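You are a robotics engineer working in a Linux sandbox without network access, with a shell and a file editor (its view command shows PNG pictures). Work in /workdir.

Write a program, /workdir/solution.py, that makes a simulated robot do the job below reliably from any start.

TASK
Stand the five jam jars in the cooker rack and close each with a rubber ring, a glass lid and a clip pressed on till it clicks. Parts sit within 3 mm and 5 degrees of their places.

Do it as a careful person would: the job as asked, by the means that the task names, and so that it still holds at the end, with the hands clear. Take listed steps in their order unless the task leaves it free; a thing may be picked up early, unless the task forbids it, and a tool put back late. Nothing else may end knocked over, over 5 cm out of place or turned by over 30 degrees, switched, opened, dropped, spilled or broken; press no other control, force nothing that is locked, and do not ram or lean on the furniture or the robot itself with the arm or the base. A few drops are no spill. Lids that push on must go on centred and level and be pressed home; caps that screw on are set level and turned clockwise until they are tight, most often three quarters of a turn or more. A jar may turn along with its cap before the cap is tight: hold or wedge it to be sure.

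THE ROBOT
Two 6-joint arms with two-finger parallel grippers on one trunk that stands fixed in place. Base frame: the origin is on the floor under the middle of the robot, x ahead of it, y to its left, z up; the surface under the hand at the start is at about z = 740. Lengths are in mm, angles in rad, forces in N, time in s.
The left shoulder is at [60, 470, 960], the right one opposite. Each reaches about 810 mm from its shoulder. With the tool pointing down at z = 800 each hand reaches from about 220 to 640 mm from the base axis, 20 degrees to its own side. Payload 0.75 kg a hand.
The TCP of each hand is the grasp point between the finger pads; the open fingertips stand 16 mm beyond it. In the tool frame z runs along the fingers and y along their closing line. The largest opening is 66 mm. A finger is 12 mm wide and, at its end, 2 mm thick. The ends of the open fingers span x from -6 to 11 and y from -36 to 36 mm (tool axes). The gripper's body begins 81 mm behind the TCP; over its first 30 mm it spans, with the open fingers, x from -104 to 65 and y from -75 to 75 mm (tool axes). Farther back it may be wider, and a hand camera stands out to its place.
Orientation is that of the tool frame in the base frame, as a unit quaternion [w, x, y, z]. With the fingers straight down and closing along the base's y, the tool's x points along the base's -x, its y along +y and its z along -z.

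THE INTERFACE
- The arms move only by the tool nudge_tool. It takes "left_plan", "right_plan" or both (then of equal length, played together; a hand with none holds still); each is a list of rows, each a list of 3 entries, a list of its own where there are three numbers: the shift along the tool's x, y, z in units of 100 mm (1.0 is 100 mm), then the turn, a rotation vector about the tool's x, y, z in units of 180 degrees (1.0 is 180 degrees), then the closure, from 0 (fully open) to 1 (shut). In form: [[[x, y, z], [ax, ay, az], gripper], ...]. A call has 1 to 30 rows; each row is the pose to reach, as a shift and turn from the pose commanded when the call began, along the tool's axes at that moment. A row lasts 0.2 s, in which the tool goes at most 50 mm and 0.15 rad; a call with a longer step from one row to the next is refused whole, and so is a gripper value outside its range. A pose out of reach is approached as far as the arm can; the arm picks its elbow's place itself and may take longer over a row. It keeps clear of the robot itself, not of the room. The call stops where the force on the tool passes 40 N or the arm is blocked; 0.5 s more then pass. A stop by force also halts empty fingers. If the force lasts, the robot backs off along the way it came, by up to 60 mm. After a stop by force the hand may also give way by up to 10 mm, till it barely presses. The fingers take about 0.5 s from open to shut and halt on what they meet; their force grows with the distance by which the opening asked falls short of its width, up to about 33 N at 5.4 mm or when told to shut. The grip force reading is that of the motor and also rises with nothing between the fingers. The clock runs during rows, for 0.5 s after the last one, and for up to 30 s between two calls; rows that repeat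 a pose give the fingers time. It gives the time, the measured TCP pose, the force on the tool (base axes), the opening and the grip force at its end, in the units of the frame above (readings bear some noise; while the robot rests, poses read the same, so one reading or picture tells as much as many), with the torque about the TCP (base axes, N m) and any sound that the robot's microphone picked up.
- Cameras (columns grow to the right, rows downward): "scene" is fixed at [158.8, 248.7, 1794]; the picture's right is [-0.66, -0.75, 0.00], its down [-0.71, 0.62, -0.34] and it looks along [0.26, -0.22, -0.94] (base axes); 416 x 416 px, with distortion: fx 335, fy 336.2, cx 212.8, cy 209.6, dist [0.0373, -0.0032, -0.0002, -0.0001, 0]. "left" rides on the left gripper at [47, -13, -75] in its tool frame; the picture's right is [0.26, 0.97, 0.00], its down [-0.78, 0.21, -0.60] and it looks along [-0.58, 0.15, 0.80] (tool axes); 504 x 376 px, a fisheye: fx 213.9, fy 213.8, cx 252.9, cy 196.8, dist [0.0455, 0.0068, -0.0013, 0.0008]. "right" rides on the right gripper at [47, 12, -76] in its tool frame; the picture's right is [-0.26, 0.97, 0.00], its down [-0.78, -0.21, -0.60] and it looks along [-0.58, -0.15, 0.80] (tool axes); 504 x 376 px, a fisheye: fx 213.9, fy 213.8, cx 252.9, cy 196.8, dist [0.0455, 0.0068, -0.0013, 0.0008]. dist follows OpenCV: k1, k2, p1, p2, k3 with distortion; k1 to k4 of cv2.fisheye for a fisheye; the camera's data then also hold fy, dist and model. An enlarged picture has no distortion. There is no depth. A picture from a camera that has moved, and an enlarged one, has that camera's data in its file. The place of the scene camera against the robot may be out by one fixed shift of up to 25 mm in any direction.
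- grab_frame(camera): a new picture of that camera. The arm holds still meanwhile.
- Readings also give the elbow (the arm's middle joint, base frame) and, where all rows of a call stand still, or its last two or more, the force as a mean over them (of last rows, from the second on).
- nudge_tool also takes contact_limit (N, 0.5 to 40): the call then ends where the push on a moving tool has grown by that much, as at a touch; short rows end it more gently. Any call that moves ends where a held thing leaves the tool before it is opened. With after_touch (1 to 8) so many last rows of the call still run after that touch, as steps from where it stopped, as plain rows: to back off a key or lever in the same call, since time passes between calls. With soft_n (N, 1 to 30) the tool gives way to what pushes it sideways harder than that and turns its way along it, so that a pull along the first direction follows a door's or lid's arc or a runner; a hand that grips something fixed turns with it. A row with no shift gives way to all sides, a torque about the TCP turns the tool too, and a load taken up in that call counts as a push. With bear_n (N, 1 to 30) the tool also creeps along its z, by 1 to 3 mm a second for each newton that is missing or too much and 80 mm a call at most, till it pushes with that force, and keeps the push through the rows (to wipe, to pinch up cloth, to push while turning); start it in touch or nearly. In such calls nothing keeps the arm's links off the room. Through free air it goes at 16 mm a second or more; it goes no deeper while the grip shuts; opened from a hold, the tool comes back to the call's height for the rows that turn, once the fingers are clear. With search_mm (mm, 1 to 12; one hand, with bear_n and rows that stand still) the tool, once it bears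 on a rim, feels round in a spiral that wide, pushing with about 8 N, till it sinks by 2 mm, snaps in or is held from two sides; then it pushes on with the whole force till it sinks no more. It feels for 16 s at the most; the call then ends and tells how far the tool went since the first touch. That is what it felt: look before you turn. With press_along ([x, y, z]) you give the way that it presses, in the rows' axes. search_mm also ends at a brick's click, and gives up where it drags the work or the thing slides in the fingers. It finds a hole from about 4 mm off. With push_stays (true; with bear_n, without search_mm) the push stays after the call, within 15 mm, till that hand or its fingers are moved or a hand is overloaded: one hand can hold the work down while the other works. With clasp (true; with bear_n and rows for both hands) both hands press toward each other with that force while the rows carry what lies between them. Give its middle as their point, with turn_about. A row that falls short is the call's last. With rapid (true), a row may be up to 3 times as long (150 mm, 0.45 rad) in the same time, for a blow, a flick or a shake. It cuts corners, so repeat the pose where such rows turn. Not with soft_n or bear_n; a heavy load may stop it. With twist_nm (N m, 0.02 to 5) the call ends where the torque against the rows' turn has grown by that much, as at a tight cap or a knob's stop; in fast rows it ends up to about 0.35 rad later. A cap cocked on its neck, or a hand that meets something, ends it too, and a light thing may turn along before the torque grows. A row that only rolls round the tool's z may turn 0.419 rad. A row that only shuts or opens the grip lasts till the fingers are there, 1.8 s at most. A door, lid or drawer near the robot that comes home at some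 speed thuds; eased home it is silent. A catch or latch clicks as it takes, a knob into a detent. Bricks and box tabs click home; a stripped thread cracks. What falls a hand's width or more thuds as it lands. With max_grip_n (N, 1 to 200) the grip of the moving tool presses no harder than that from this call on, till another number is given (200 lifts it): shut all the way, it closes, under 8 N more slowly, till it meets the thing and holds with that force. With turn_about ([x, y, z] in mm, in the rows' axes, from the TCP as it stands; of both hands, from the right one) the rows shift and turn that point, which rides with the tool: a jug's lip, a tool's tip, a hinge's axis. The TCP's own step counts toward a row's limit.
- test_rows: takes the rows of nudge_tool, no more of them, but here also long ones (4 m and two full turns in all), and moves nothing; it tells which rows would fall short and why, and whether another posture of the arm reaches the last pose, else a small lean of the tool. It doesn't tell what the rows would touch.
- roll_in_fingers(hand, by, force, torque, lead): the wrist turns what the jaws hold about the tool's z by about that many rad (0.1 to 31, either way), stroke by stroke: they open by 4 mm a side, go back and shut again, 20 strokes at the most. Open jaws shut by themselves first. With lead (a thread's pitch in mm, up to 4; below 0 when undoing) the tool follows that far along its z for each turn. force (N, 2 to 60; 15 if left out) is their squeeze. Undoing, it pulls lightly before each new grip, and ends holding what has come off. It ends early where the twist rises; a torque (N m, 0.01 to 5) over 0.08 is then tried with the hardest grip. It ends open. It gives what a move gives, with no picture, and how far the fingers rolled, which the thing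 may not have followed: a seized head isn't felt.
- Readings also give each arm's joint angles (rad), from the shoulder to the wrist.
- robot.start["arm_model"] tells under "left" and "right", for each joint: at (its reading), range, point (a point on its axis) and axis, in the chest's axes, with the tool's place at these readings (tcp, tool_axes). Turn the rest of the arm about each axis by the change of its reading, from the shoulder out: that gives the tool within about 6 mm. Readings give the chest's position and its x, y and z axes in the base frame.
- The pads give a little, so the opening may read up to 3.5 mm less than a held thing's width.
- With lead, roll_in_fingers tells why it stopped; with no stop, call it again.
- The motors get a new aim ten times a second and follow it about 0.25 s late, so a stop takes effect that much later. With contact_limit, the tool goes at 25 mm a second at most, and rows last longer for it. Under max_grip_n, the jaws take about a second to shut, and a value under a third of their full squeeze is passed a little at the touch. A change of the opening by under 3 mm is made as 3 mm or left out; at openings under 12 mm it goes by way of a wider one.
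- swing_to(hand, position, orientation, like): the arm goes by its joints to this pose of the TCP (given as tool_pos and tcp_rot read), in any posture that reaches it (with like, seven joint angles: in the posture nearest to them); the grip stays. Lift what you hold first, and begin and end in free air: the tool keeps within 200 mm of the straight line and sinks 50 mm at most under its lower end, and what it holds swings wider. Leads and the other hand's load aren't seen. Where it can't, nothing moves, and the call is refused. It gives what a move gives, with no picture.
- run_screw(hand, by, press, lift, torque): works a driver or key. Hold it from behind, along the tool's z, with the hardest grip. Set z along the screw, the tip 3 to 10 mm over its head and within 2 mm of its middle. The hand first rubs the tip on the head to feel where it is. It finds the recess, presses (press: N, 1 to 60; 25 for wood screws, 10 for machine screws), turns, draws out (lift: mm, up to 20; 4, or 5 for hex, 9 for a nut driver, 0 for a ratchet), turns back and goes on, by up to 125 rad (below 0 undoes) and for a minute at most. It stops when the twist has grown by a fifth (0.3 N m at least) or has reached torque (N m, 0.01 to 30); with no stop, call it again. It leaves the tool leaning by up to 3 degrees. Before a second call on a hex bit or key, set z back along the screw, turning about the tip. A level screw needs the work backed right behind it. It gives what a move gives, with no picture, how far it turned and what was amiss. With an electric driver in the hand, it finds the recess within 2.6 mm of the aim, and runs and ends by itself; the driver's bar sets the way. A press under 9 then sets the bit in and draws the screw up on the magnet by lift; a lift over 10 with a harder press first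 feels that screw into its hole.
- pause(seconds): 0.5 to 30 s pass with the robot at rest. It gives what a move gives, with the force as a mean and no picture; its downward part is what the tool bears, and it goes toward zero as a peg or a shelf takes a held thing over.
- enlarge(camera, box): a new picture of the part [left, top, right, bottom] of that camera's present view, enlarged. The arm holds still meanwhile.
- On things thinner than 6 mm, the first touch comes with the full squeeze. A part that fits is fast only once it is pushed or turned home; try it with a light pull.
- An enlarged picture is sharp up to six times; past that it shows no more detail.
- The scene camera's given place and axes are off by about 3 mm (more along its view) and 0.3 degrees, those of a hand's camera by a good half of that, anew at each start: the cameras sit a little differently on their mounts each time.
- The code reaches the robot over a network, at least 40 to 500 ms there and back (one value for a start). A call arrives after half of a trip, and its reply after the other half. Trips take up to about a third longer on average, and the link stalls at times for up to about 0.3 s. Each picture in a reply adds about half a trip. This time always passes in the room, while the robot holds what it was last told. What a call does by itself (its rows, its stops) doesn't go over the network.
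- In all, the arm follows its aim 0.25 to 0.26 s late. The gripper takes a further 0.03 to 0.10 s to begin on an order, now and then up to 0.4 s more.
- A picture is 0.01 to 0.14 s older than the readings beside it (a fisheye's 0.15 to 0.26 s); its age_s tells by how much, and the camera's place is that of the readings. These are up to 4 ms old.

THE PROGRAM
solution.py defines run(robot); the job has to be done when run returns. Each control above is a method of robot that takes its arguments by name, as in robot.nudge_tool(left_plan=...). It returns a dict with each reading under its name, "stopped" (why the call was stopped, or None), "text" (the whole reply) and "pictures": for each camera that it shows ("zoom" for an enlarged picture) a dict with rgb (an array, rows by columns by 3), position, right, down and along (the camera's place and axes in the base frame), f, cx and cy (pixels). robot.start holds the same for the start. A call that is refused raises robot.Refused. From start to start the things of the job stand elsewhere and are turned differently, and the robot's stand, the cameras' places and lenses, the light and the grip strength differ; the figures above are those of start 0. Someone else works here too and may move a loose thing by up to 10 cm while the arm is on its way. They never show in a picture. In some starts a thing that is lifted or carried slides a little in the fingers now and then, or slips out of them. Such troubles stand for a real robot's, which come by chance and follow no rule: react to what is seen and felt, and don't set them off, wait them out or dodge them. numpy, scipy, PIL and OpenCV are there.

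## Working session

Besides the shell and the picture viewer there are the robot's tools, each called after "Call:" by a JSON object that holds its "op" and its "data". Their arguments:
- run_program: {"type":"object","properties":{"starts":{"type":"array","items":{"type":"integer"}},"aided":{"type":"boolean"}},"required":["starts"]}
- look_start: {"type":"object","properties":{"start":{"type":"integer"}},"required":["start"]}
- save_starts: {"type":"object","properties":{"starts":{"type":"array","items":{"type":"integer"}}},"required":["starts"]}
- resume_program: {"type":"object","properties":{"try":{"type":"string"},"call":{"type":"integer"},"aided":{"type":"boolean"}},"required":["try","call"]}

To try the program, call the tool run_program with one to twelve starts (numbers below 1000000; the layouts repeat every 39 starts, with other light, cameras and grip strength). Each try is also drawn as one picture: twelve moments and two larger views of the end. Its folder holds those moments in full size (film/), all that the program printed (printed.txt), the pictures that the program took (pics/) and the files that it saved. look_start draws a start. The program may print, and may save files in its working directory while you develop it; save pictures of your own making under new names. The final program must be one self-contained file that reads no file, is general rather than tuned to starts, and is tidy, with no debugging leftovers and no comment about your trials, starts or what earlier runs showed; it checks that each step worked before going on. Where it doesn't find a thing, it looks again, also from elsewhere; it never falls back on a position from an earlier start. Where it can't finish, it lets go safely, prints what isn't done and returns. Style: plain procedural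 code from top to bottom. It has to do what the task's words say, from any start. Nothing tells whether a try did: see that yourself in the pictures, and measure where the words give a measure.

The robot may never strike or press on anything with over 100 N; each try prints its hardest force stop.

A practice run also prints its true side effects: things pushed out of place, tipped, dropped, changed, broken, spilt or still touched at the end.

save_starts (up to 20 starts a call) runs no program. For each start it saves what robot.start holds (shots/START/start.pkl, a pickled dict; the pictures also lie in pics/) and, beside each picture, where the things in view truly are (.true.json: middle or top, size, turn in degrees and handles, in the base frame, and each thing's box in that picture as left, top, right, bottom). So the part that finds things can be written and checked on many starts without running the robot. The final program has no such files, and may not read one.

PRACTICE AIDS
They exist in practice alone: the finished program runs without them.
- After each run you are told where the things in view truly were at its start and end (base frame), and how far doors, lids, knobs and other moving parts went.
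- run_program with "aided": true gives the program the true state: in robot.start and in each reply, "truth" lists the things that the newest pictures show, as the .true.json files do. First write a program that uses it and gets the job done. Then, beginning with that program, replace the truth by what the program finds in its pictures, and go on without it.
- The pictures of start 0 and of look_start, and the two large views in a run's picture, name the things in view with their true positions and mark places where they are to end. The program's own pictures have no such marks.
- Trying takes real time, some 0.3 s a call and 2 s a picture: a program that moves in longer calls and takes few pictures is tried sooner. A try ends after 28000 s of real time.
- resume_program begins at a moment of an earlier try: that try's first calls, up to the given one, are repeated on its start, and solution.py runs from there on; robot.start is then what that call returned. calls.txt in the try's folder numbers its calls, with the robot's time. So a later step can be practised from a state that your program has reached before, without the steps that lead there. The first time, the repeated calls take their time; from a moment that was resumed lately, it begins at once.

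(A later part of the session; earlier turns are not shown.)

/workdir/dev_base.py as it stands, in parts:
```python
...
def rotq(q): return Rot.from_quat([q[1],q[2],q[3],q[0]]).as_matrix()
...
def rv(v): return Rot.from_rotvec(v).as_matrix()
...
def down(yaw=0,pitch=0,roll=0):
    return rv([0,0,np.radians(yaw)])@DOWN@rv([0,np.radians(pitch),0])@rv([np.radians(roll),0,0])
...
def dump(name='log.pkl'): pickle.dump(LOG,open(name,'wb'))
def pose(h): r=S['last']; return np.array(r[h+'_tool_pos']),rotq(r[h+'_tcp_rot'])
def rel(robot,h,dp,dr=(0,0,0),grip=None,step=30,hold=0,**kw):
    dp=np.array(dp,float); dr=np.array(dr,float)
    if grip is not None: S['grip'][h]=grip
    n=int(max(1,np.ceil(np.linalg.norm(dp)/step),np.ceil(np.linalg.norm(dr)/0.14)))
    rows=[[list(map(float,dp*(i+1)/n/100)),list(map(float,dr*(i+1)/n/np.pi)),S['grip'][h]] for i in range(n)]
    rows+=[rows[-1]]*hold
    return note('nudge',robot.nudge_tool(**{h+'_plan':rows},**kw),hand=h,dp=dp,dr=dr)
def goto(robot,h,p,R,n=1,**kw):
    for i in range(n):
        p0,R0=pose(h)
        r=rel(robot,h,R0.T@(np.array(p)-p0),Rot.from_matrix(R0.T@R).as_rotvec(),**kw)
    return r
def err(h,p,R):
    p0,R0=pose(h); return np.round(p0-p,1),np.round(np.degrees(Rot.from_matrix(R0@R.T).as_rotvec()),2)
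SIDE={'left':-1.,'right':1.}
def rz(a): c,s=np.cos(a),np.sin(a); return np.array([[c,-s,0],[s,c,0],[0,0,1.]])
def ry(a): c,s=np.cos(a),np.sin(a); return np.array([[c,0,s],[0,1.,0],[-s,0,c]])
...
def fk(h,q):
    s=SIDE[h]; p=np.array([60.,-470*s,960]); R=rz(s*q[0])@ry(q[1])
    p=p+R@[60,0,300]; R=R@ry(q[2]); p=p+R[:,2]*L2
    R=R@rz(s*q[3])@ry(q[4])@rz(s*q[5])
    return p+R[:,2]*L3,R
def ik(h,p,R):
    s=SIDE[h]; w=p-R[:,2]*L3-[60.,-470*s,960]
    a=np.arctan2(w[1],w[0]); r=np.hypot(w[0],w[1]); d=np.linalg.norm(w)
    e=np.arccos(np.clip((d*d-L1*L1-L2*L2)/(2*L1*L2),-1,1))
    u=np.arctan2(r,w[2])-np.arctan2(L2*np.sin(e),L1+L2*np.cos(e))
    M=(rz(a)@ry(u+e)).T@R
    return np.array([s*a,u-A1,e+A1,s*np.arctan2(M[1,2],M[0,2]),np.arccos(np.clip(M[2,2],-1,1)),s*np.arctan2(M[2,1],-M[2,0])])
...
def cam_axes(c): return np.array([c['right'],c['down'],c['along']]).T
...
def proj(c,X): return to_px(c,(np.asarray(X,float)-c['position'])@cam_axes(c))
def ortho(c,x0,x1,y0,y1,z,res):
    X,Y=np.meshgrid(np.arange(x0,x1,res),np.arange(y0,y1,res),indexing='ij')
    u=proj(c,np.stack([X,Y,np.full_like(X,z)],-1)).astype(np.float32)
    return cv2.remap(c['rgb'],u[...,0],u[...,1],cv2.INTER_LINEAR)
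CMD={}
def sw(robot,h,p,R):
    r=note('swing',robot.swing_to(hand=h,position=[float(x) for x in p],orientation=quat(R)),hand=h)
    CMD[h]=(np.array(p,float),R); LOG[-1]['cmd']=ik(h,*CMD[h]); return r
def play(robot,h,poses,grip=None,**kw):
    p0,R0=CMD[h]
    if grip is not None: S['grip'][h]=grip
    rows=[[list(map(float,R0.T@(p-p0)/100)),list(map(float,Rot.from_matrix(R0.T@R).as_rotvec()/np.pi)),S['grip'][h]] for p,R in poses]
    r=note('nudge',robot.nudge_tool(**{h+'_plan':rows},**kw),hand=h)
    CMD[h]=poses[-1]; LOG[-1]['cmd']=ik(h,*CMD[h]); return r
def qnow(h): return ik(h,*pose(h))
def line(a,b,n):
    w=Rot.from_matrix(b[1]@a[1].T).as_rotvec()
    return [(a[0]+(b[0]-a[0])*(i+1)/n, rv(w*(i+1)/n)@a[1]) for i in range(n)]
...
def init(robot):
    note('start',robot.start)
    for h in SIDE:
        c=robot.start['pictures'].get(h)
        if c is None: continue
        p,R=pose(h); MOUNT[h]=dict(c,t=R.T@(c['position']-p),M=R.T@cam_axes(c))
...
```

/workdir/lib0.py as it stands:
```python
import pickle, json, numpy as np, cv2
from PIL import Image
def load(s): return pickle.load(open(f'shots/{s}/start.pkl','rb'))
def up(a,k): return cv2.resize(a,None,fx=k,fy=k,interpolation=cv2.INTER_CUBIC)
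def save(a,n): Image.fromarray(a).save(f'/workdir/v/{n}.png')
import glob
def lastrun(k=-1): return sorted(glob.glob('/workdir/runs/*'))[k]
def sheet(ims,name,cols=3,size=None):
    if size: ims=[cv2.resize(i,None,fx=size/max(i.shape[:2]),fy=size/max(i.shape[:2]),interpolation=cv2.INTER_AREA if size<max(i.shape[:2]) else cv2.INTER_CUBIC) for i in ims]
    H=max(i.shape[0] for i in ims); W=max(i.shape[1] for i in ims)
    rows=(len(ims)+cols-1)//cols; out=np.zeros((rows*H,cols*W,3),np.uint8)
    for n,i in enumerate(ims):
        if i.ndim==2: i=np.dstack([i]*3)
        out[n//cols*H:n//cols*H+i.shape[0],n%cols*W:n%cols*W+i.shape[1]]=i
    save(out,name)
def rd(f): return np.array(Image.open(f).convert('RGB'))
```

View /workdir/v/a.png

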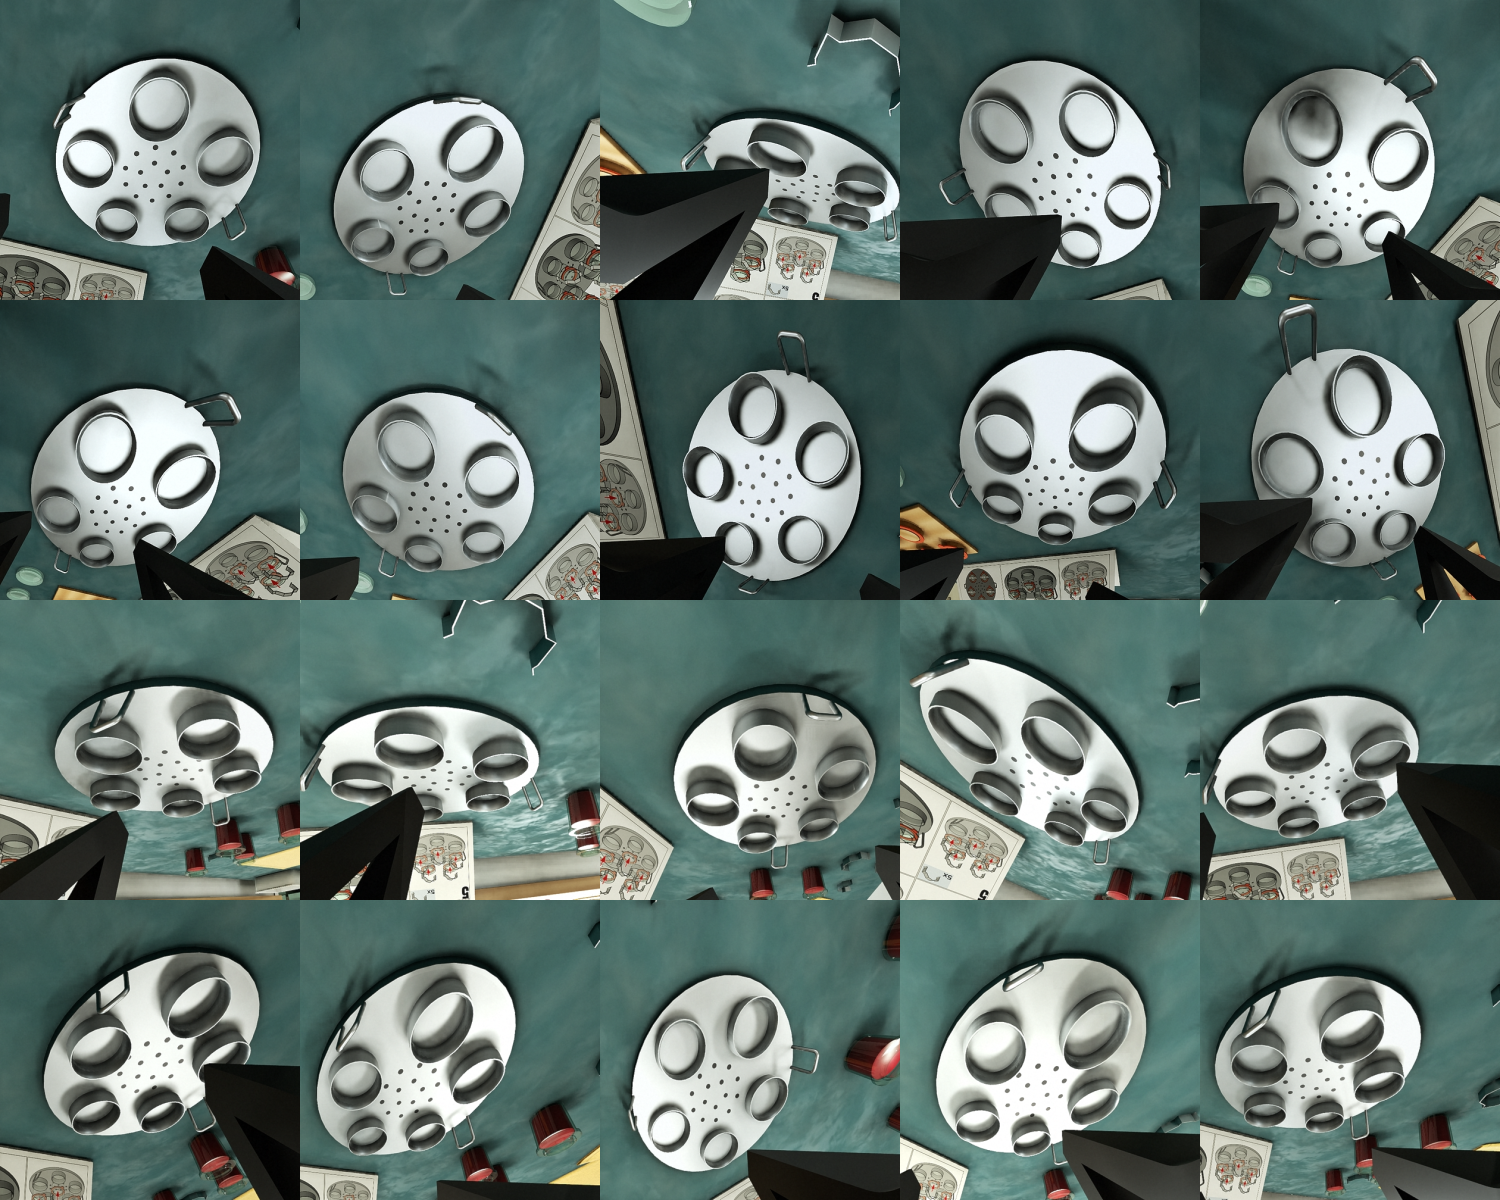

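```bash
cd /workdir; cat > dev_vis.py <<'E'
from dev_base import *
from scipy.optimize import least_squares
def moved(c,x,about=None):
    """camera c shifted by x[:3] and turned by x[3:] (base axes)"""
    R=rv(x[3:]); A=R@cam_axes(c); p=c['position'] if about is None else about+R@(c['position']-about)
    return dict(c,position=p+x[:3],right=A[:,0],down=A[:,1],along=A[:,2])
def sample(img,u):
    sh=u.shape[:-1]; u=u.reshape(-1,u.shape[-2],2).astype(np.float32)
    v=cv2.remap(img,u[...,0],u[...,1],cv2.INTER_LINEAR,borderMode=cv2.BORDER_CONSTANT,borderValue=np.nan)
    return v.reshape(sh+img.shape[2:])
def find_edges(img,u,n,rng,thr):
    """where img falls most steeply along n"""
    t=np.arange(-rng-1,rng+1.01,0.5)
    v=sample(img,u[:,None]+n[:,None]*t[None,:,None])
    g=np.nan_to_num(v[:,:-4]-v[:,4:]); t=t[2:-2]
    k=np.argmax(g*(1-0.4*(t/rng)**2),1); ok=(k>0)&(k<len(t)-1); k=np.clip(k,1,len(t)-2); i=np.arange(len(u))
    a,b,c=g[i,k-1],g[i,k],g[i,k+1]
    s=t[k]+0.5*np.clip(0.5*(a-c)/np.minimum(a-2*b+c,-1e-6),-1,1)
    return u+n*s[:,None], ok&(b>thr)
def normals(c,X,Tn,Out):
    u=proj(c,X); t=proj(c,X+0.1*Tn)-u; n=np.stack([t[:,1],-t[:,0]],1); n/=np.linalg.norm(n,axis=1)[:,None]+1e-12
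    o=proj(c,X+0.1*Out)-u
    return u,n*np.where((n*o).sum(1)>0,1,-1)[:,None]
def ring_pts(c,r,n,sign=1):
    a=(np.arange(n)+0.5)*2*np.pi/n; o=np.stack([np.cos(a),np.sin(a),0*a],1)
    return np.array(c,float)+r*o,np.stack([-o[:,1],o[:,0],0*a],1),o*sign
def hole_xy(r1=16,r2=34):
    return np.array([[r1*np.cos(a),r1*np.sin(a),0] for a in np.pi/2+np.arange(5)*2*np.pi/5]+[[r2*np.cos(a),r2*np.sin(a),0] for a in np.pi/2+np.arange(10)*np.pi/5])
def rack_model(C,yaw):
    parts=[ring_pts(C,111.85,120)]+[ring_pts(C+rz(yaw)@h,2.8,8,-1) for h in hole_xy()]
    return [np.vstack(k) for k in zip(*parts)]
def gray(c): return cv2.GaussianBlur(c['rgb'].astype(np.float32).mean(2),(0,0),0.7)
def rack_coarse(c,C,yaw):
    res=0.7; W=100
    o=ortho(c,C[0]-W,C[0]+W,C[1]-W,C[1]+W,C[2],res).astype(np.float32).min(2)
    d=(cv2.GaussianBlur(o,(0,0),6)-cv2.GaussianBlur(o,(0,0),2))
    ring=np.min([cv2.warpAffine(cv2.GaussianBlur(o,(0,0),1.5),np.float32([[1,0,8*np.cos(a)],[0,1,8*np.sin(a)]]),o.shape) for a in np.arange(8)*np.pi/4],0)
    sc=np.clip(ring-cv2.GaussianBlur(o,(0,0),1.5),0,50)
    pk=np.argwhere((sc==cv2.dilate(sc,np.ones((11,11))))&(sc>12))
    pts=[]
    for p in pk:
        w=sc[max(p[0]-5,0):p[0]+6,max(p[1]-5,0):p[1]+6]; g=np.indices(w.shape)
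        pts.append([(g[0]*w).sum()/w.sum()+max(p[0]-5,0),(g[1]*w).sum()/w.sum()+max(p[1]-5,0)])
    pts=np.array(pts)*res+C[:2]-W
    H=(hole_xy()@rz(yaw).T)[:,:2]; best=(0,)
    for da in np.radians([-8,-4,0,4,8]):
      for s in (0.9,0.95,1,1.05,1.1):
        G=s*H@rz(da)[:2,:2].T
        for p in pts:
            for g in G[:5]:
                D=np.linalg.norm((G+p-g)[:,None]-pts[None],axis=2); m=np.exp(-D.min(1)**2/18).sum()
                if m>best[0]: best=(m,D)
    D=best[1]; ok=D.min(1)<6
    obs=proj(c,np.c_[pts[D.argmin(1)[ok]],np.full(ok.sum(),C[2])]); X=(C+hole_xy()@rz(yaw).T)[ok]
    f=lambda x: np.r_[(proj(moved(c,x),X)-obs).ravel(),x[:3]/10,x[3:]/0.07]
    return least_squares(f,np.zeros(6),loss='soft_l1',x_scale=[1,1,1,.01,.01,.01]).x,ok.sum()
def rack_fine(c,C,yaw,x):
    X,Tn,Out=rack_model(C,yaw); img=gray(c)
    for rng in (14,7,3,2):
        u,n=normals(moved(c,x),X,Tn,Out); obs,ok=find_edges(img,u,n,rng,12)
        if rng>3:
            o2,k2=find_edges(img,u,n,3,12); obs[120:]=o2[120:]; ok[120:]=k2[120:]
        f=lambda x: np.r_[((proj(moved(c,x),X[ok])-obs[ok])*n[ok]).sum(1),x[:3]/100,x[3:]/0.5]
        s=least_squares(f,x,loss='cauchy',f_scale=max(0.3,rng/8),x_scale=[1,1,1,.01,.01,.01]); x=s.x
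    r=s.fun[:-6]
    return x,(np.abs(r)<0.6).sum(),np.median(np.abs(r))
E
cat > cal1.py <<'E'
from dev_vis import *
import sys
np.set_printoptions(precision=1,suppress=True,linewidth=200)
out={}
for run,C,yaw in (('008_start6',[467,19,746.],-89),('008_start3',[556,98,746.],-106)):
    L=pickle.load(open(f'runs/{run}/log.pkl','rb')); C=np.array(C); yaw=np.radians(yaw); D=[]
    for i,e in enumerate(L):
        if e['kind']!='zoom': continue
        h=e['hand']; c=e['pics']['zoom']; pr=L[i-1]; p=np.array(pr[h+'_tool_pos']); R=rotq(pr[h+'_tcp_rot'])
        try: x,n=rack_coarse(c,C,yaw)
        except Exception as ex: print('fail'); continue
        x,good,med=rack_fine(c,C,yaw,x)
        c2=moved(c,x); dR=rv(x[3:]); pt=c2['position']+dR@(p-c['position'])
        if good>130: D.append(dict(h=h,p=p,R=R,pt=pt,Rt=dR@R,q=ik(h,p,R),cmd=L[i-2]['cmd'],prev=ik(h,np.array(L[i-4 if L[i-3]['kind']=='zoom' else i-3][h+'_tool_pos']),rotq(L[i-4 if L[i-3]['kind']=='zoom' else i-3][h+'_tcp_rot']))))
        if len(D)%6==0: print(h,n,good,round(med,2),pt-p,np.degrees(x[3:]),(ik(h,pt,dR@R)-ik(h,p,R))*1000,np.degrees(ik(h,p,R)))
    out[run]=D; print(len(D))
pickle.dump(out,open('cal.pkl','wb'))
E
time python3 cal1.py
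```

```text
Still running in the background as job /tmp/bash_jobs.1000/939580825759 (pid 1387).
```

```bash
cat /tmp/bash_jobs.1000/939580825759/std*; top -b -n1 | head -12; free -m
```

```text
top - 21:38:36 up 33 min,  0 users,  load average: 1.10, 0.92, 0.52
Tasks: 83 total, 2 running, 81 sleep, 0 d-sleep, 0 stopped, 0 zombie
%Cpu(s): 48.8 us,  4.9 sy,  0.0 ni, 46.3 id,  0.0 wa,  0.0 hi,  0.0 si,  0.0 st 
MiB Mem :   3984.7 total,   3614.0 free,    376.8 used,    210.9 buff/cache     
MiB Swap:      0.0 total,      0.0 free,      0.0 used.   3607.9 avail Mem 

  PID USER      PR  NI    VIRT    RES    SHR S  %CPU  %MEM     TIME+ COMMAND
 1391 agent     20   0  583140 154768  54136 R 104.0   3.8  10:08.82 python3.13
  439 root      20   0   33028  17976   5540 S   5.0   0.4   0:05.52 python3.13
    1 root      10 -10   64780  12788   9960 S   0.0   0.3   0:06.57 process_a+
    2 root      20   0       0      0      0 S   0.0   0.0   0:00.00 kthreadd
    3 root      20   0       0      0      0 S   0.0   0.0   0:00.00 pool_work+
               total        used        free      shared  buff/cache   available
Mem:            3984         376        3613          13         210        3607
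Swap:              0           0           0
```

```bash
kill -- -$(cat /tmp/bash_jobs.1000/939580825759/pid); cd /workdir; python3 - <<'E'
s=open('dev_vis.py').read()
s=s.replace("sc=np.clip(ring-cv2.GaussianBlur(o,(0,0),1.5),0,50)","sc=np.clip(ring-cv2.GaussianBlur(o,(0,0),1.5),0,None)")
s=s.replace("    pts=[]\n","    pk=pk[np.argsort(-sc[pk[:,0],pk[:,1]])[:25]]; pts=[]\n")
open('dev_vis.py','w').write(s)
E
export OMP_NUM_THREADS=1; time timeout 300 python3 -u cal1.py
```

```text
left 15 217 0.18 [ -4.   -4.8 -11. ] [ 2.1 -3.  -0.4] [ 33.6 -44.2 114.6 -66.9 -85.   -3.2] [  41.7   47.2   26.7   11.1  105.7 -118.1]
left 14 193 0.16 [  0.8 -10.6  -0.9] [ 1.5 -3.4 -2.7] [ 23.9  35.2 -36.8 -67.2   0.2  -8.6] [ 68.3  51.8  52.5 -38.1  82.1  89.4]
left 15 221 0.14 [-1.1 -8.1 -8.7] [ 1.8 -3.5 -1.3] [ 35.6  14.2   7.5 -69.3 -33.4  12.1] [ 51.9  37.1  50.5  -1.5  87.1 -24.2]
left 15 214 0.15 [ -0.7 -12.8  -3.8] [ 1.4 -3.8 -2.1] [ 35.2  31.5 -12.9 -74.9 -15.5  15.9] [ 66.7  17.8  78.  -26.7  72.2  15.6]
left 12 173 0.2 [ 0.3 -6.4 -7.6] [ 2.2 -3.2 -2.4] [ 31.7  15.4  -2.  -68.8 -27.8   6.5] [42.4 42.7 60.6  2.1 73.1 20.5]
right 15 206 0.17 [ 1.4  2.5 -1.6] [ 0.3 -0.5  3.2] [  2.7   3.4  -1.1  -4.2 -12.8 -53.7] [48.1 43.4 40.2  0.2 97.9  6.2]
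right 15 218 0.17 [ 1.4 -0.4 -2. ] [ 0.3 -1.7  2.9] [ -2.4  -6.1  18.9   1.3 -23.1 -62.6] [ 52.4  23.4  65.6  12.1  70.5 110.1]
right 13 188 0.15 [ 0.7  1.5 -1.8] [-0.2 -1.8  2.9] [  4.9   5.6  -4.8  -7.9  -4.9 -51.2] [ 28.9  25.3  91.7  31.5  54.6 -24.3]
right 15 199 0.16 [-1.   0.1 -0.6] [-0.6 -2.2  2.8] [  1.7  -1.7   7.8  13.6  -9.8 -75.2] [44.7 26.6 97.3 35.7 24.5 -9.9]
right 15 227 0.18 [ 0.6  1.4 -1.2] [-0.1 -1.3  3.2] [  2.   -1.7   9.   -1.8 -19.  -56.6] [ 42.9  30.8  71.4   3.7  62.9 129.1]
60
left 15 223 0.15 [ 2.2 -5.6 -1.7] [ 0.6 -3.4 -0.9] [ 22.3  -7.7  24.4 -46.1 -57.    7.9] [37.3 24.1 70.3  3.5 70.2  2.7]
left 15 219 0.14 [ 1.7 -7.2 -0.2] [-0.3 -3.4 -1.3] [ 21.7  -6.3  21.  -46.4 -55.   12. ] [ 49.4  25.3  70.6  -6.9  71.7 -24.9]
left 15 219 0.14 [ 1.5 -4.1 -2.2] [ 0.3 -3.4 -1.3] [ 21.4  -9.7  28.7 -46.3 -60.5   8.1] [ 40.1  15.5  87.5   3.2  62.1 123.3]
left 15 226 0.14 [ 2.3 -7.2 -1.6] [-0.2 -3.4 -1. ] [ 22.   -8.6  27.  -43.4 -56.5  16. ] [ 50.8  33.6  52.3 -12.2  95.  -56.1]
left 15 192 0.19 [ 0.8 -5.  -1.8] [ 0.9 -3.5 -1.1] [ 22.5 -28.8  64.6 -48.9 -75.8  13.2] [35.  53.4 40.9 -3.1 84.7 95.3]
right 15 214 0.15 [-2.7 13.5 -1.7] [ 2.1 -2.6 -1.3] [  26.3  -29.3   72.4  -20.7 -104.8   42.9] [ 42.1  42.8  40.1   4.7  78.5 -68.3]
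right 15 200 0.16 [ 0.1 12.2 -2.6] [ 2.2 -2.9 -1.1] [  20.1  -36.2   88.2  -19.8 -114.5   40.4] [45.2 50.8 30.4 -0.6 86.1  4.5]
right 15 219 0.14 [-0.1 12.9 -0.6] [ 2.6 -2.6  0. ] [ 17.3  -9.4  33.4 -21.6 -76.9  44.4] [ 57.2  43.4  37.5 -19.8  85.1  45.6]
right 15 211 0.17 [-2.6 15.3  2. ] [ 3.  -2.2 -0. ] [ 19.6   1.9   9.  -22.6 -68.   43.2] [ 57.3  48.6  41.6 -14.3  66.2  -6.7]
right 12 176 0.16 [-4.  14.8  4. ] [ 3.2 -1.6  0.5] [ 16.4   6.7  -5.1 -25.9 -56.8  41.3] [ 63.   49.8  53.7 -20.5  48.   56.4]
60
real	0m12.953s
user	0m12.157s
sys	0m0.597s
```

```bash
cd /workdir; cat > cal2.py <<'E'
from dev_vis import *
np.set_printoptions(precision=2,suppress=True,linewidth=200)
out=pickle.load(open('cal.pkl','rb'))
def jac(h,q):
    p,R=fk(h,q); J=np.zeros((6,6))
    for j in range(6):
        d=np.zeros(6); d[j]=1e-5; p2,R2=fk(h,q+d); J[:3,j]=(p2-p)/1e-5; J[3:,j]=Rot.from_matrix(R2@R.T).as_rotvec()/1e-5
    return J
def grav(h,q):
    s=SIDE[h]
    def U(q):
        R=rz(s*q[0])@ry(q[1]); e=R@[60,0,300]; R2=R@ry(q[2]); w=e+R2[:,2]*300; p,Rt=fk(h,q); 
        return (0.8*e[2]*0.6+0.6*(e[2]+w[2])/2+0.7*(w[2]+70*Rt[2,2]))*9.81e-3
    return np.array([(U(q+np.eye(6)[j]*1e-5)-U(q))/1e-5 for j in range(6)])
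for run,D0 in out.items():
  for h in SIDE:
    D=[d for d in D0 if d['h']==h]
    for d in D: d['g']=grav(h,d['q'])
    for name in ('off','off+shift','off+shift+cam','off+shift+cam+grav','off+shift+cam+grav+back','off+shift+cam+grav+gain'):
        def res(x,raw=False):
            r=[]
            for d in D:
                q=d['q']+x[:6]/1000
                if 'grav' in name: q=q+x[15:21]/1000*d['g']
                if 'back' in name: q=q+x[21:27]/1000*np.sign(d['q']-d['prev'])
                if 'gain' in name: q=q+x[21:27]/1000*(d['q']-[.8,.6,1.1,0,1.3,0])
                p,R=fk(h,q)
                if 'shift' in name: p=p+x[6:9]
                if 'cam' in name: p=p+R@x[9:12]; R=R@rv(x[12:15]/1000)
                r.append(np.r_[p-d['pt'],Rot.from_matrix(R@d['Rt'].T).as_rotvec()*200])
            r=np.array(r)
            return r if raw else np.r_[r.ravel(),x[:6]/200,x[6:12]/4,x[12:15]/10,x[15:]/40]
        x=least_squares(res,np.zeros(27),loss='soft_l1').x
        print(run,h,name,np.sqrt((res(x,True)**2).mean(0)))
        if 'grav' in name: print('    ',x[:6],x[6:9],x[9:15],x[15:21],x[21:])
E
export OMP_NUM_THREADS=1; time timeout 300 python3 -u cal2.py
```

```text
008_start6 left off [3.39 1.83 1.46 1.18 2.34 0.94]
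008_start6 left off+shift [1.66 1.88 1.57 0.37 0.43 0.5 ]
008_start6 left off+shift+cam [0.53 0.67 1.17 0.44 0.59 0.31]
008_start6 left off+shift+cam+grav [0.42 0.7  1.   0.44 0.54 0.3 ]
     [ 10.84   5.63 -33.19 -63.24 -17.71 -15.19] [-8.44 -6.43 -2.73] [-2.35 -1.14  3.21 -3.6  -1.49  0.04] [ -0.    -0.21 -10.77  -1.29   8.03   0.  ] [0. 0. 0. 0. 0. 0.]
008_start6 left off+shift+cam+grav+back [0.41 0.67 0.98 0.44 0.54 0.31]
     [ 11.03   3.4  -32.17 -63.39 -18.09 -14.97] [-8.25 -6.56 -3.1 ] [-2.35 -1.14  2.96 -3.49 -1.49  0.04] [  0.    -0.37 -10.97  -0.73   8.23  -0.  ] [-0.21 -0.98 -1.35 -0.28 -0.32 -0.18]
008_start6 left off+shift+cam+grav+gain [0.37 0.47 0.9  0.38 0.57 0.33]
     [ 10.8   33.51 -26.28 -63.34 -23.98 -15.19] [-8.72 -6.2  -3.28] [-2.25 -1.21  0.07 -3.59 -1.19  0.04] [-0.    3.5  -9.25 -8.28 10.33  0.  ] [-9.79  3.6  -9.92  4.22 -4.3  -0.15]
008_start6 right off [0.59 0.73 0.75 0.91 0.53 0.53]
008_start6 right off+shift [0.57 0.61 0.61 0.45 0.32 0.22]
008_start6 right off+shift+cam [0.53 0.5  0.61 0.28 0.23 0.16]
008_start6 right off+shift+cam+grav [0.54 0.48 0.55 0.27 0.24 0.16]
     [ 11.93  -5.4   -2.12  -8.05 -12.95 -44.35] [ 4.05 -2.05 -2.5 ] [-0.28  0.23 -0.2  -2.74  1.04 -0.11] [ 0.    0.21 -3.69 -6.25 -2.06  0.  ] [0. 0. 0. 0. 0. 0.]
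008_start6 right off+shift+cam+grav+back [0.53 0.49 0.54 0.27 0.23 0.16]
     [ 11.8   -4.48  -4.23  -7.95 -12.79 -44.46] [ 3.98 -2.04 -2.53] [-0.26  0.23 -0.26 -2.73  1.1  -0.11] [-0.    0.33 -4.32 -7.97 -0.48 -0.  ] [-0.09  0.19  0.05  0.4  -0.36 -0.14]
008_start6 right off+shift+cam+grav+gain [0.34 0.29 0.36 0.24 0.28 0.21]
     [ 11.77  -4.39  17.61  -7.86 -15.59 -44.91] [ 3.83 -1.79 -3.83] [-0.21  0.19 -2.7  -2.61  1.21 -0.11] [-0.    0.17  2.46 -6.71 10.68 -0.  ] [-6.66 -9.93 -9.96  0.8  -7.82 -0.12]
008_start3 left off [2.59 1.71 1.04 1.52 1.62 1.92]
008_start3 left off+shift [2.62 1.46 1.05 1.03 1.74 1.49]
008_start3 left off+shift+cam [2.32 1.09 0.81 1.02 1.69 1.52]
008_start3 left off+shift+cam+grav [2.36 1.07 0.69 1.03 1.71 1.48]
     [ 20.71   0.25 -16.3  -46.83 -33.51   7.44] [-3.49  0.91 -2.98] [-1.    0.34  2.3   1.56 -1.23 -0.02] [-0.    0.43 -4.9  -3.5  10.06  0.  ] [0. 0. 0. 0. 0. 0.]
008_start3 left off+shift+cam+grav+back [2.32 1.07 0.68 1.03 1.7  1.48]
     [ 20.67  -0.78 -13.88 -46.69 -33.78   7.36] [-3.41  0.84 -3.07] [-0.96  0.35  2.22  1.45 -1.19 -0.02] [-0.    0.32 -4.25 -3.11  9.12 -0.  ] [-0.03 -0.38 -0.61 -0.09  0.1   0.18]
008_start3 left off+shift+cam+grav+gain [2.27 0.89 0.6  1.05 1.69 1.33]
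     [ 19.3   12.6   -7.51 -47.16 -39.64   7.74] [-3.77  1.15 -3.39] [-0.88  0.37 -0.7   1.92 -1.2  -0.02] [ -0.     1.68  -2.49 -12.28  18.22   0.  ] [-9.59 -5.17 -9.74  4.34 -7.7  -0.  ]
008_start3 right off [3.52 1.53 1.48 1.14 1.83 0.88]
008_start3 right off+shift [1.93 1.5  1.59 0.43 0.4  0.46]
008_start3 right off+shift+cam [0.65 0.57 0.9  0.31 0.38 0.21]
008_start3 right off+shift+cam+grav [0.66 0.57 0.89 0.26 0.29 0.18]
     [ -0.85  -1.32 -17.43 -15.19 -60.02  19.04] [-12.78   4.28  -1.55] [-3.13  0.32  5.58 -0.96 -2.56  0.05] [ 0.    0.51 -7.78 -9.24  2.07  0.  ] [0. 0. 0. 0. 0. 0.]
008_start3 right off+shift+cam+grav+back [0.6  0.58 0.83 0.26 0.31 0.21]
     [ -1.07   2.23 -21.03 -15.25 -60.46  18.82] [-12.98   4.34  -1.37] [-3.12  0.27  5.29 -1.07 -2.7   0.05] [-0.    0.87 -8.78 -9.68  2.5   0.  ] [-0.48  0.25 -0.45 -0.2  -0.4  -0.18]
008_start3 right off+shift+cam+grav+gain [0.41 0.4  0.63 0.29 0.35 0.21]
     [ -1.51  26.57  -1.35 -15.45 -66.43  18.14] [-13.17   5.12  -1.63] [-2.94  0.18  2.51 -1.56 -2.55  0.05] [  0.     3.77  -2.12 -17.32   1.74  -0.  ] [ -9.23  -0.1  -11.34   2.88  -4.4   -0.09]
real	0m23.614s
user	0m23.516s
sys	0m0.059s
```

```bash
cd /workdir; cat > cal3.py <<'E'
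exec(open('cal2.py').read().split('for run,D0')[0])
CC={'008_start6':np.array([467,19,746.]),'008_start3':np.array([556,98,746.])}
for run,D0 in out.items():
  for h in SIDE:
    D=[d for d in D0 if d['h']==h]
    for d in D: d['g']=grav(h,d['q']); d['J']=jac(h,d['q'])
    for name in ('off+scale+cam','off+scale+cam+frac','off+scale+cam+shift','off+scale+cam+shift+frac','off+scale+cam+shift+sep','off+scale+cam+shift+sep+grav'):
        def res(x,raw=False):
            r=[]
            for d in D:
                q=d['q']+x[:6]/1000
                if 'grav' in name: q=q+x[15:21]/1000*d['g']
                p,R=fk(h,q)
                if 'sep' in name: p=p+d['J'][:3]@x[21:27]/1000
                if 'frac' in name: p=p+(p-d['p'])*x[28]/20
                if 'shift' in name: p=p+x[6:9]
                if 'cam' in name: p=p+R@x[9:12]; R=R@rv(x[12:15]/1000)
                pc=d['pt']+d['Rt']@[47,SIDE[h]*12.5,-75]
                r.append(np.r_[p-d['pt']-(pc-CC[run])*x[27]/1000,Rot.from_matrix(R@d['Rt'].T).as_rotvec()*200])
            r=np.array(r)
            return r if raw else np.r_[r.ravel(),x[:6]/200,x[6:9]/20,x[9:12]/3,x[12:15]/10,x[15:]/40]
        x=least_squares(res,np.zeros(29),loss='soft_l1').x
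        print(run[-1],h,name,1.48*np.median(abs(res(x,True)),0),'scale',x[27].round(1),'frac',(x[28]/20).round(2))
        if 'shift' in name: print('    ',x[:6].round(0),x[6:9].round(1),x[9:15].round(1),x[15:21].round(0) if 'grav' in name else '',x[21:27].round(0) if 'sep' in name else '')
E
export OMP_NUM_THREADS=1; time timeout 300 python3 -u cal3.py
```

```text
6 left off+scale+cam [0.89 0.97 1.34 0.69 1.2  0.5 ] scale 6.5 frac 0.0
6 left off+scale+cam+frac [0.92 1.05 0.88 0.66 1.1  0.54] scale 6.1 frac -0.09
6 left off+scale+cam+shift [0.44 0.25 1.1  0.36 0.42 0.28] scale 13.7 frac 0.0
     [  9.  12.  -8. -63. -17. -17.] [-10.1  -5.7  -1.4] [-1.4 -1.3  0.1 -3.4 -1.3  0. ]  
6 left off+scale+cam+shift+frac [0.35 0.3  0.35 0.27 0.18 0.37] scale 11.0 frac -0.24
     [  4.  13.  -9. -65. -18. -21.] [-10.1  -7.2  -2.7] [-1.7 -1.3 -0.  -1.2 -1.7  0.1]  
6 left off+scale+cam+shift+sep [0.33 0.29 0.35 0.26 0.18 0.38] scale 10.9 frac 0.0
     [  4.   9.  -6. -65. -17. -21.] [-9.5 -6.9 -1.8] [-1.7 -1.4  0.1 -1.1 -1.7  0.1]  [ 1.  2. -0. 15.  3. -0.]
6 left off+scale+cam+shift+sep+grav [0.35 0.3  0.33 0.3  0.18 0.37] scale 10.1 frac 0.0
     [  4.   8. -12. -65. -17. -21.] [-9.3 -7.1 -2.4] [-1.8 -1.4 -0.1 -1.  -1.4  0.1] [ 0. -0. -2.  3.  6. -0.] [ 1.  1.  0. 14.  4. -0.]
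6 right off+scale+cam [0.67 0.39 0.28 0.53 0.4  0.29] scale 9.6 frac 0.0
6 right off+scale+cam+frac [0.58 0.39 0.36 0.54 0.4  0.31] scale 9.7 frac -0.11
6 right off+scale+cam+shift [0.44 0.33 0.34 0.29 0.24 0.15] scale 9.9 frac 0.0
     [ 12.  -5.   6.  -8. -12. -45.] [ 3.4 -2.7 -2.3] [ 0.3  0.3 -3.  -2.7  1.5 -0.1]  
6 right off+scale+cam+shift+frac [0.44 0.34 0.32 0.3  0.26 0.15] scale 10.0 frac 0.05
     [ 11.  -5.   6.  -8. -12. -45.] [ 3.4 -2.9 -2.3] [ 0.3  0.3 -2.9 -2.7  1.5 -0.1]  
6 right off+scale+cam+shift+sep [0.28 0.24 0.24 0.16 0.19 0.16] scale 10.2 frac 0.0
     [ 14.  -3.   4.  -7. -12. -42.] [ 2.8 -2.2 -1.8] [ 0.2  0.3 -3.2 -1.8  1.6 -0.1]  [-3.  0.  1. -6.  1.  0.]
6 right off+scale+cam+shift+sep+grav [0.3  0.24 0.26 0.14 0.22 0.13] scale 9.8 frac 0.0
     [ 15.  -2.   1.  -7. -12. -42.] [ 2.9 -2.2 -1.1] [ 0.2  0.3 -2.9 -1.9  1.3 -0.1] [-0.  0. -1. -5. -0. -0.] [-3.  1.  1. -6.  0.  0.]
3 left off+scale+cam [0.84 1.62 0.74 0.7  0.65 0.71] scale 4.1 frac 0.0
3 left off+scale+cam+frac [0.71 1.8  0.97 0.64 0.55 0.71] scale 4.7 frac -0.1
3 left off+scale+cam+shift [0.26 0.42 0.35 0.39 0.25 0.2 ] scale 11.3 frac 0.0
     [ 20.  -0.  -5. -47. -34.   7.] [-4.6  1.  -2.7] [-0.4  0.2 -0.9  1.9 -0.9 -0. ]  
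3 left off+scale+cam+shift+frac [0.2  0.23 0.18 0.36 0.19 0.18] scale 11.8 frac 0.11
     [ 20.  -1.  -4. -46. -34.   7.] [-4.9  1.8 -2.5] [-0.4  0.3 -0.2  1.7 -1.1 -0. ]  
3 left off+scale+cam+shift+sep [0.24 0.27 0.26 0.27 0.24 0.14] scale 11.0 frac 0.0
     [ 23.  -5.  -2. -46. -33.  10.] [-5.   0.5 -1.2] [-0.4  0.3 -0.7  0.9 -1.  -0. ]  [-3.  7. -2. -6. -3. -0.]
3 left off+scale+cam+shift+sep+grav [0.26 0.33 0.22 0.33 0.17 0.15] scale 10.9 frac 0.0
     [ 25.  -3.   1. -46. -32.  11.] [-4.9 -0.1 -1.3] [-0.4  0.3 -1.   0.7 -1.2 -0. ] [ 0.  0.  1. -5. 11. -0.] [-5.  6. -2. -7. -1.  0.]
3 right off+scale+cam [1.27 2.04 1.53 0.72 1.04 0.28] scale 4.5 frac 0.0
3 right off+scale+cam+frac [1.3  1.87 1.67 0.73 0.93 0.27] scale 2.6 frac -0.18
3 right off+scale+cam+shift [0.26 0.28 0.76 0.37 0.27 0.26] scale 12.3 frac 0.0
     [ -3.  -0.  -1. -16. -60.  18.] [-15.    4.   -1.1] [-2.4  0.2  1.8 -2.1 -0.8  0. ]  
3 right off+scale+cam+shift+frac [0.29 0.33 0.56 0.35 0.28 0.22] scale 14.3 frac 0.11
     [ -2.  -3.   2. -15. -59.  18.] [-15.7   3.1  -1.4] [-2.2  0.2  2.7 -1.7 -0.9  0. ]  
3 right off+scale+cam+shift+sep [0.26 0.34 0.33 0.35 0.29 0.17] scale 13.4 frac 0.0
     [  2.  -1.   1. -14. -61.  21.] [-15.6   4.5  -2.4] [-2.3 -0.1  1.5  0.9 -1.2  0.1]  [-4. -1. -1. -9.  0. -0.]
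3 right off+scale+cam+shift+sep+grav [0.25 0.38 0.24 0.21 0.17 0.16] scale 14.0 frac 0.0
     [  1.  -2.   6. -14. -61.  20.] [-15.7   4.5  -1.8] [-2.3 -0.1  1.9  0.6 -2.9  0. ] [  0.  -0.   1. -11.  -2.   0.] [-3. -2. -2. -9.  1. -0.]
real	0m24.933s
user	0m24.879s
sys	0m0.040s
```

```bash
cd /workdir; cat dev_base.py > solution.py; cat >> solution.py <<'E'
def run(robot):
    np.set_printoptions(precision=1,suppress=True,linewidth=200)
    init(robot); f=open('out.txt','w')
    sw(robot,'right',[250,-520,1000],down())
    h='left'
    for P,R in ((np.array([380.,380,775]),down(-15,0)),(np.array([660.,100,775]),down(-32,-40))):
        sw(robot,h,P+[0,0,130],R); play(robot,h,[CMD[h]]*3,grip=1.)
        play(robot,h,line(CMD[h],(P,R),6))
        for k in range(14):
            r=play(robot,h,line(CMD[h],(P-[0,0,8*(k+1)],R),2)+[(P-[0,0,8*(k+1)],R)]*2)
            print(k,*err(h,P,R),(ik(h,*CMD[h])-qnow(h))*1000,r['left_force'],r['left_moment'],r['stopped'],file=f)
            if r['stopped']: print(r['text'],file=f); break
        rel(robot,h,R.T@[0,0,130]); print(err(h,P,R),file=f)
    sw(robot,h,[400,100,900],down(-45,-10))
    sw(robot,h,[467,19,900],down(-45,-20))
    goto(robot,h,[395,-25,860],down(-45,-20))
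    goto(robot,h,[410,-20,772],down(-45,-20))
    for k in range(8):
        r=rel(robot,h,down(-45,-20).T@[0,10,0]); print(pose(h)[0],r['left_force'],r['stopped'],file=f)
    rel(robot,h,down(-45,-20).T@[0,-10,130])
    f.close(); dump()
E
```

```text
(no output)
```

Call:
{"op": "run_program", "data": {"starts": [6]}}

```text
start 6: the program ran to its end; ended at 49 s after 33 calls; force stops 2, the hardest at 48 N; side effects: none; picture: runs/009_start6/film.png
truly, at the start (base frame, mm): cooker rack middle [467.0, 19.0, 761.0], turned -89.0 degrees; jam jar middle [480.0, 485.0, 773.0], turned -49.0 degrees; rubber ring middle [605.0, -162.0, 761.0], turned -68.0 degrees; glass lid middle [317.0, -168.0, 745.0], turned -137.0 degrees; jam jar middle [751.0, 328.0, 773.0], turned 145.0 degrees; rubber ring middle [609.0, -244.0, 761.0], turned -123.0 degrees; glass lid middle [430.0, -230.0, 745.0], turned -112.0 degrees; jam jar middle [555.0, 235.0, 773.0], turned 65.0 degrees; rubber ring middle [612.0, -333.0, 761.0], turned -83.0 degrees; glass lid middle [390.0, -327.0, 745.0], turned -131.0 degrees; jam jar middle [322.0, 236.0, 773.0], turned 9.0 degrees; rubber ring middle [528.0, -210.0, 761.0], turned -48.0 degrees; glass lid middle [310.0, -1.0, 745.0], turned 179.0 degrees; jam jar middle [444.0, 232.0, 773.0], turned 167.0 degrees; rubber ring middle [531.0, -292.0, 761.0], turned -103.0 degrees; glass lid middle [288.0, -338.0, 745.0], turned -141.0 degrees
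truly, at the end (base frame, mm): cooker rack middle [467.0, 60.0, 761.0], turned -102.0 degrees; jam jar middle [480.0, 485.0, 773.0], turned -49.0 degrees; rubber ring middle [605.0, -162.0, 761.0], turned -68.0 degrees; glass lid middle [317.0, -168.0, 745.0], turned -137.0 degrees; jam jar middle [751.0, 328.0, 773.0], turned 145.0 degrees; rubber ring middle [609.0, -244.0, 761.0], turned -123.0 degrees; glass lid middle [430.0, -230.0, 745.0], turned -112.0 degrees; jam jar middle [555.0, 235.0, 773.0], turned 65.0 degrees; rubber ring middle [612.0, -333.0, 761.0], turned -83.0 degrees; glass lid middle [390.0, -327.0, 745.0], turned -131.0 degrees; jam jar middle [322.0, 236.0, 773.0], turned 9.0 degrees; rubber ring middle [528.0, -210.0, 761.0], turned -48.0 degrees; glass lid middle [310.0, -1.0, 745.0], turned 179.0 degrees; jam jar middle [444.0, 232.0, 773.0], turned 167.0 degrees; rubber ring middle [531.0, -292.0, 761.0], turned -103.0 degrees; glass lid middle [288.0, -338.0, 745.0], turned -141.0 degrees
```

```bash
cd /workdir; d=$(ls -d runs/* | tail -1); cat $d/out.txt | grep -v -e '^right' -e chest | cut -c1-200
```

```text
0 [ -4.1   0.7 -10.9] [0.2 0.9 0.1] [-1.1 -6.9 -3.8 -0.6 -5.4 -1.8] [-1.3, -0.7, 1.2] [-0.03, 0.04, 0.12] None
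1 [ -4.    0.7 -18.3] [0.2 0.9 0.1] [-1.  -5.5 -3.2 -0.6 -7.5 -1.7] [-1.7, 0.2, 3.3] [-0.01, 0.04, 0.06] None
2 [ -3.8   0.8 -18.5] [ 0.2  0.8 -0.1] [ -0.8  18.6  -4.6  -0.  -28.2   0.3] [-8.8, 2.5, 27.9] [0.16, 0.43, 0.01] None
3 [ -2.5   2.4 -17.9] [0.2 0.6 0.3] [  4.6  45.1  -5.7   1.1 -49.5  -1.4] [1.9, 0.4, -0.4] [0.02, 0.08, -0.02] stopped in row 3 (left hand): the force on the tool passed its limit at 47 N (the reading
time: 13.5
left_tool_pos: [377.5, 382.4, 757.1]
left_tcp_rot: [-0.005, 0.128, 0.992, 0.001]
left_force: [1.9, 0.4, -0.4]
left_moment: [0.02, 0.08, -0.02]
left_finger_gap: 0.0
left_grasp_force: 0.1
left_joint angles: [0.269, 0.407, 0.0, 2.18, 0.0, 0.564, 0.012]
left_elbow: [227.2, 423.8, 1212.0]
left joints allow a turn about the tool's z of: [2.967, -2.967]
stops so far: 1, the hardest at 47 N
stopped in row 3 (left hand): the force on the tool passed its limit at 47 N (the readings are from after the stop); the commanded pose is now the measured one
(array([ -2.4,   1.3, 105.5]), array([0.5, 1.7, 0.3]))
0 [ -3.6   4.1 -16.5] [0.7 1.1 0. ] [  2.6  -3.6 -12.3  -2.2  -7.9   4. ] [-8.3, 7.1, 7.1] [0.08, 0.11, -0.05] None
1 [ -1.7   2.8 -16.7] [0.4 0.6 0.1] [  2.    6.7 -10.3   1.1  -9.8  -0.4] [-13.0, 8.5, 11.9] [0.1, 0.19, -0.04] None
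2 [  0.6   1.4 -17. ] [ 0.2  0.2 -0.1] [  2.3  14.3  -2.4  -0.9 -16.4   4.4] [-17.1, 10.5, 17.1] [0.17, 0.27, -0.06] None
3 [  3.7  -1.1 -17.2] [-0.2 -0.5  0.1] [  1.3  18.1  11.4   1.3 -20.5  -1.1] [-21.0, 12.8, 23.2] [0.21, 0.33, -0.04] None
4 [  5.5  -2.  -17.2] [-0.6 -1.   0. ] [  2.1  32.2   5.5  -3.1 -17.3   4. ] [-23.9, 14.1, 24.8] [0.23, 0.34, -0.06] None
5 [  6.5  -2.8 -17.2] [-0.9 -1.6 -0. ] [  1.7  50.7  -9.4  -2.1 -10.    4.1] [-19.7, 12.9, 25.7] [0.18, 0.36, -0.03] None
6 [  7.   -2.7 -17.1] [-1.4 -2.2  0.1] [  2.2  76.3 -40.1  -2.4   8.7   2. ] [-3.8, 2.6, 3.8] [0.03, 0.01, 0.02] stopped in row 4 (left hand): the force on the tool passed its limit at 48 N (the readi
time: 31.2
left_tool_pos: [667.0, 97.3, 757.9]
left_tcp_rot: [0.349, 0.256, 0.896, -0.1]
left_force: [-3.8, 2.6, 3.8]
left_mean force: [-21.24, 13.81, 31.83]
left_moment: [0.03, 0.01, 0.02]
left_finger_gap: 0.0
left_grasp_force: 0.0
left_joint angles: [0.55, 1.178, 0.0, 0.784, 0.016, 0.436, -0.019]
left_elbow: [315.8, 313.2, 1020.2]
left joints allow a turn about the tool's z of: [2.967, -2.967]
stops so far: 2, the hardest at 48 N
stopped in row 4 (left hand): the force on the tool passed its limit at 48 N (the readings are from after the stop); the commanded pose is now the measured one
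(array([ 0.8,  2.7, 99. ]), array([-0.9, -1.1,  0.2]))
[402.7 -17.2 768.2] [3.0, -7.2, 1.8] None
[401.5  -7.3 768.4] [3.3, -7.4, 1.2] None
[400.5   1.  769.1] [1.7, -7.7, 1.8] None
[399.8  10.2 769.7] [2.5, -7.4, 1.5] None
[399.9  18.7 770.4] [0.8, -7.3, 2.7] None
[400.1  28.3 770.9] [1.3, -6.5, 3.5] None
[400.6  37.4 771.5] [2.5, -7.0, 2.2] None
[401.   47.1 771.8] [1.4, -6.7, 2.8] None
```

```bash
cd /workdir; cat > geo1.py <<'E'
from dev_vis import *
import dev_vis
from lib0 import save,sheet
np.set_printoptions(precision=2,suppress=True,linewidth=200)
K=1.011
V=[]
for run,C,yaw in (('008_start6',[467,19,746.],-89),('008_start3',[556,98,746.],-106)):
    L=pickle.load(open(f'runs/{run}/log.pkl','rb')); C=np.array(C); yaw=np.radians(yaw)
    for i,e in enumerate(L):
        if e['kind']!='zoom': continue
        c=e['pics']['zoom']
        x,n=rack_coarse(c,C,yaw); x,good,med=rack_fine(c,C,yaw,x)
        if good<190: continue
        c=moved(c,x); A=rz(-yaw)@cam_axes(c)
        V.append(dict(c,position=rz(-yaw)@(c['position']-C)*K,right=A[:,0],down=A[:,1],along=A[:,2]))
pickle.dump(V,open('rackviews.pkl','wb')); print(len(V))
ims=[]
for z in (0,12,14,16):
    o=np.mean([ortho(c,-135,135,-135,135,z,0.35).astype(np.float32) for c in V],0); ims.append(o.astype(np.uint8))
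sheet(ims,'a',2)
# radial profile of socket rims
G=[gray(c) for c in V]
best=[]
for z in np.arange(11,18,0.5):
  for Rs in (76,76.5,77,77.5):
    a=np.arange(72)*2*np.pi/72; r=np.arange(25,30,0.1)
    X=np.array([[Rs*np.cos(b),Rs*np.sin(b),z] for b in np.pi/2+np.arange(5)*2*np.pi/5])[:,None,None]+np.stack([np.cos(a),np.sin(a),0*a],1)[None,:,None]*r[None,None,:,None]
    pr=np.nanmean([np.nanmean(sample(g,proj(c,X)),(0,1)) for c,g in zip(V[::4],G[::4])],0)
    best.append((np.abs(np.diff(pr,2)).max(),z,Rs,pr))
best.sort(key=lambda b:-b[0]); print([(round(b[0],2),b[1],b[2]) for b in best[:6]]); print(np.c_[r,best[0][3]][10:42].T.round(1))
E
export OMP_NUM_THREADS=1; time timeout 300 python3 -u geo1.py
```

```text
108
[(np.float32(1.17), np.float64(16.0), 76), (np.float32(1.09), np.float64(15.5), 76), (np.float32(1.0), np.float64(16.5), 76), (np.float32(0.96), np.float64(16.0), 76.5), (np.float32(0.9), np.float64(15.5), 76.5), (np.float32(0.83), np.float64(16.5), 76.5)]
[[ 26.   26.1  26.2  26.3  26.4  26.5  26.6  26.7  26.8  26.9  27.   27.1  27.2  27.3  27.4  27.5  27.6  27.7  27.8  27.9  28.   28.1  28.2  28.3  28.4  28.5  28.6  28.7  28.8  28.9  29.   29.1]
 [117.8 118.  118.4 119.1 120.3 122.  124.3 127.1 130.7 135.  140.  145.7 151.9 158.3 164.8 171.  176.7 181.5 185.3 188.  189.5 189.8 189.1 187.4 185.  182.  178.6 175.  171.5 168.1 165.1 162.5]]
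real	0m23.050s
user	0m20.251s
sys	0m3.398s
```

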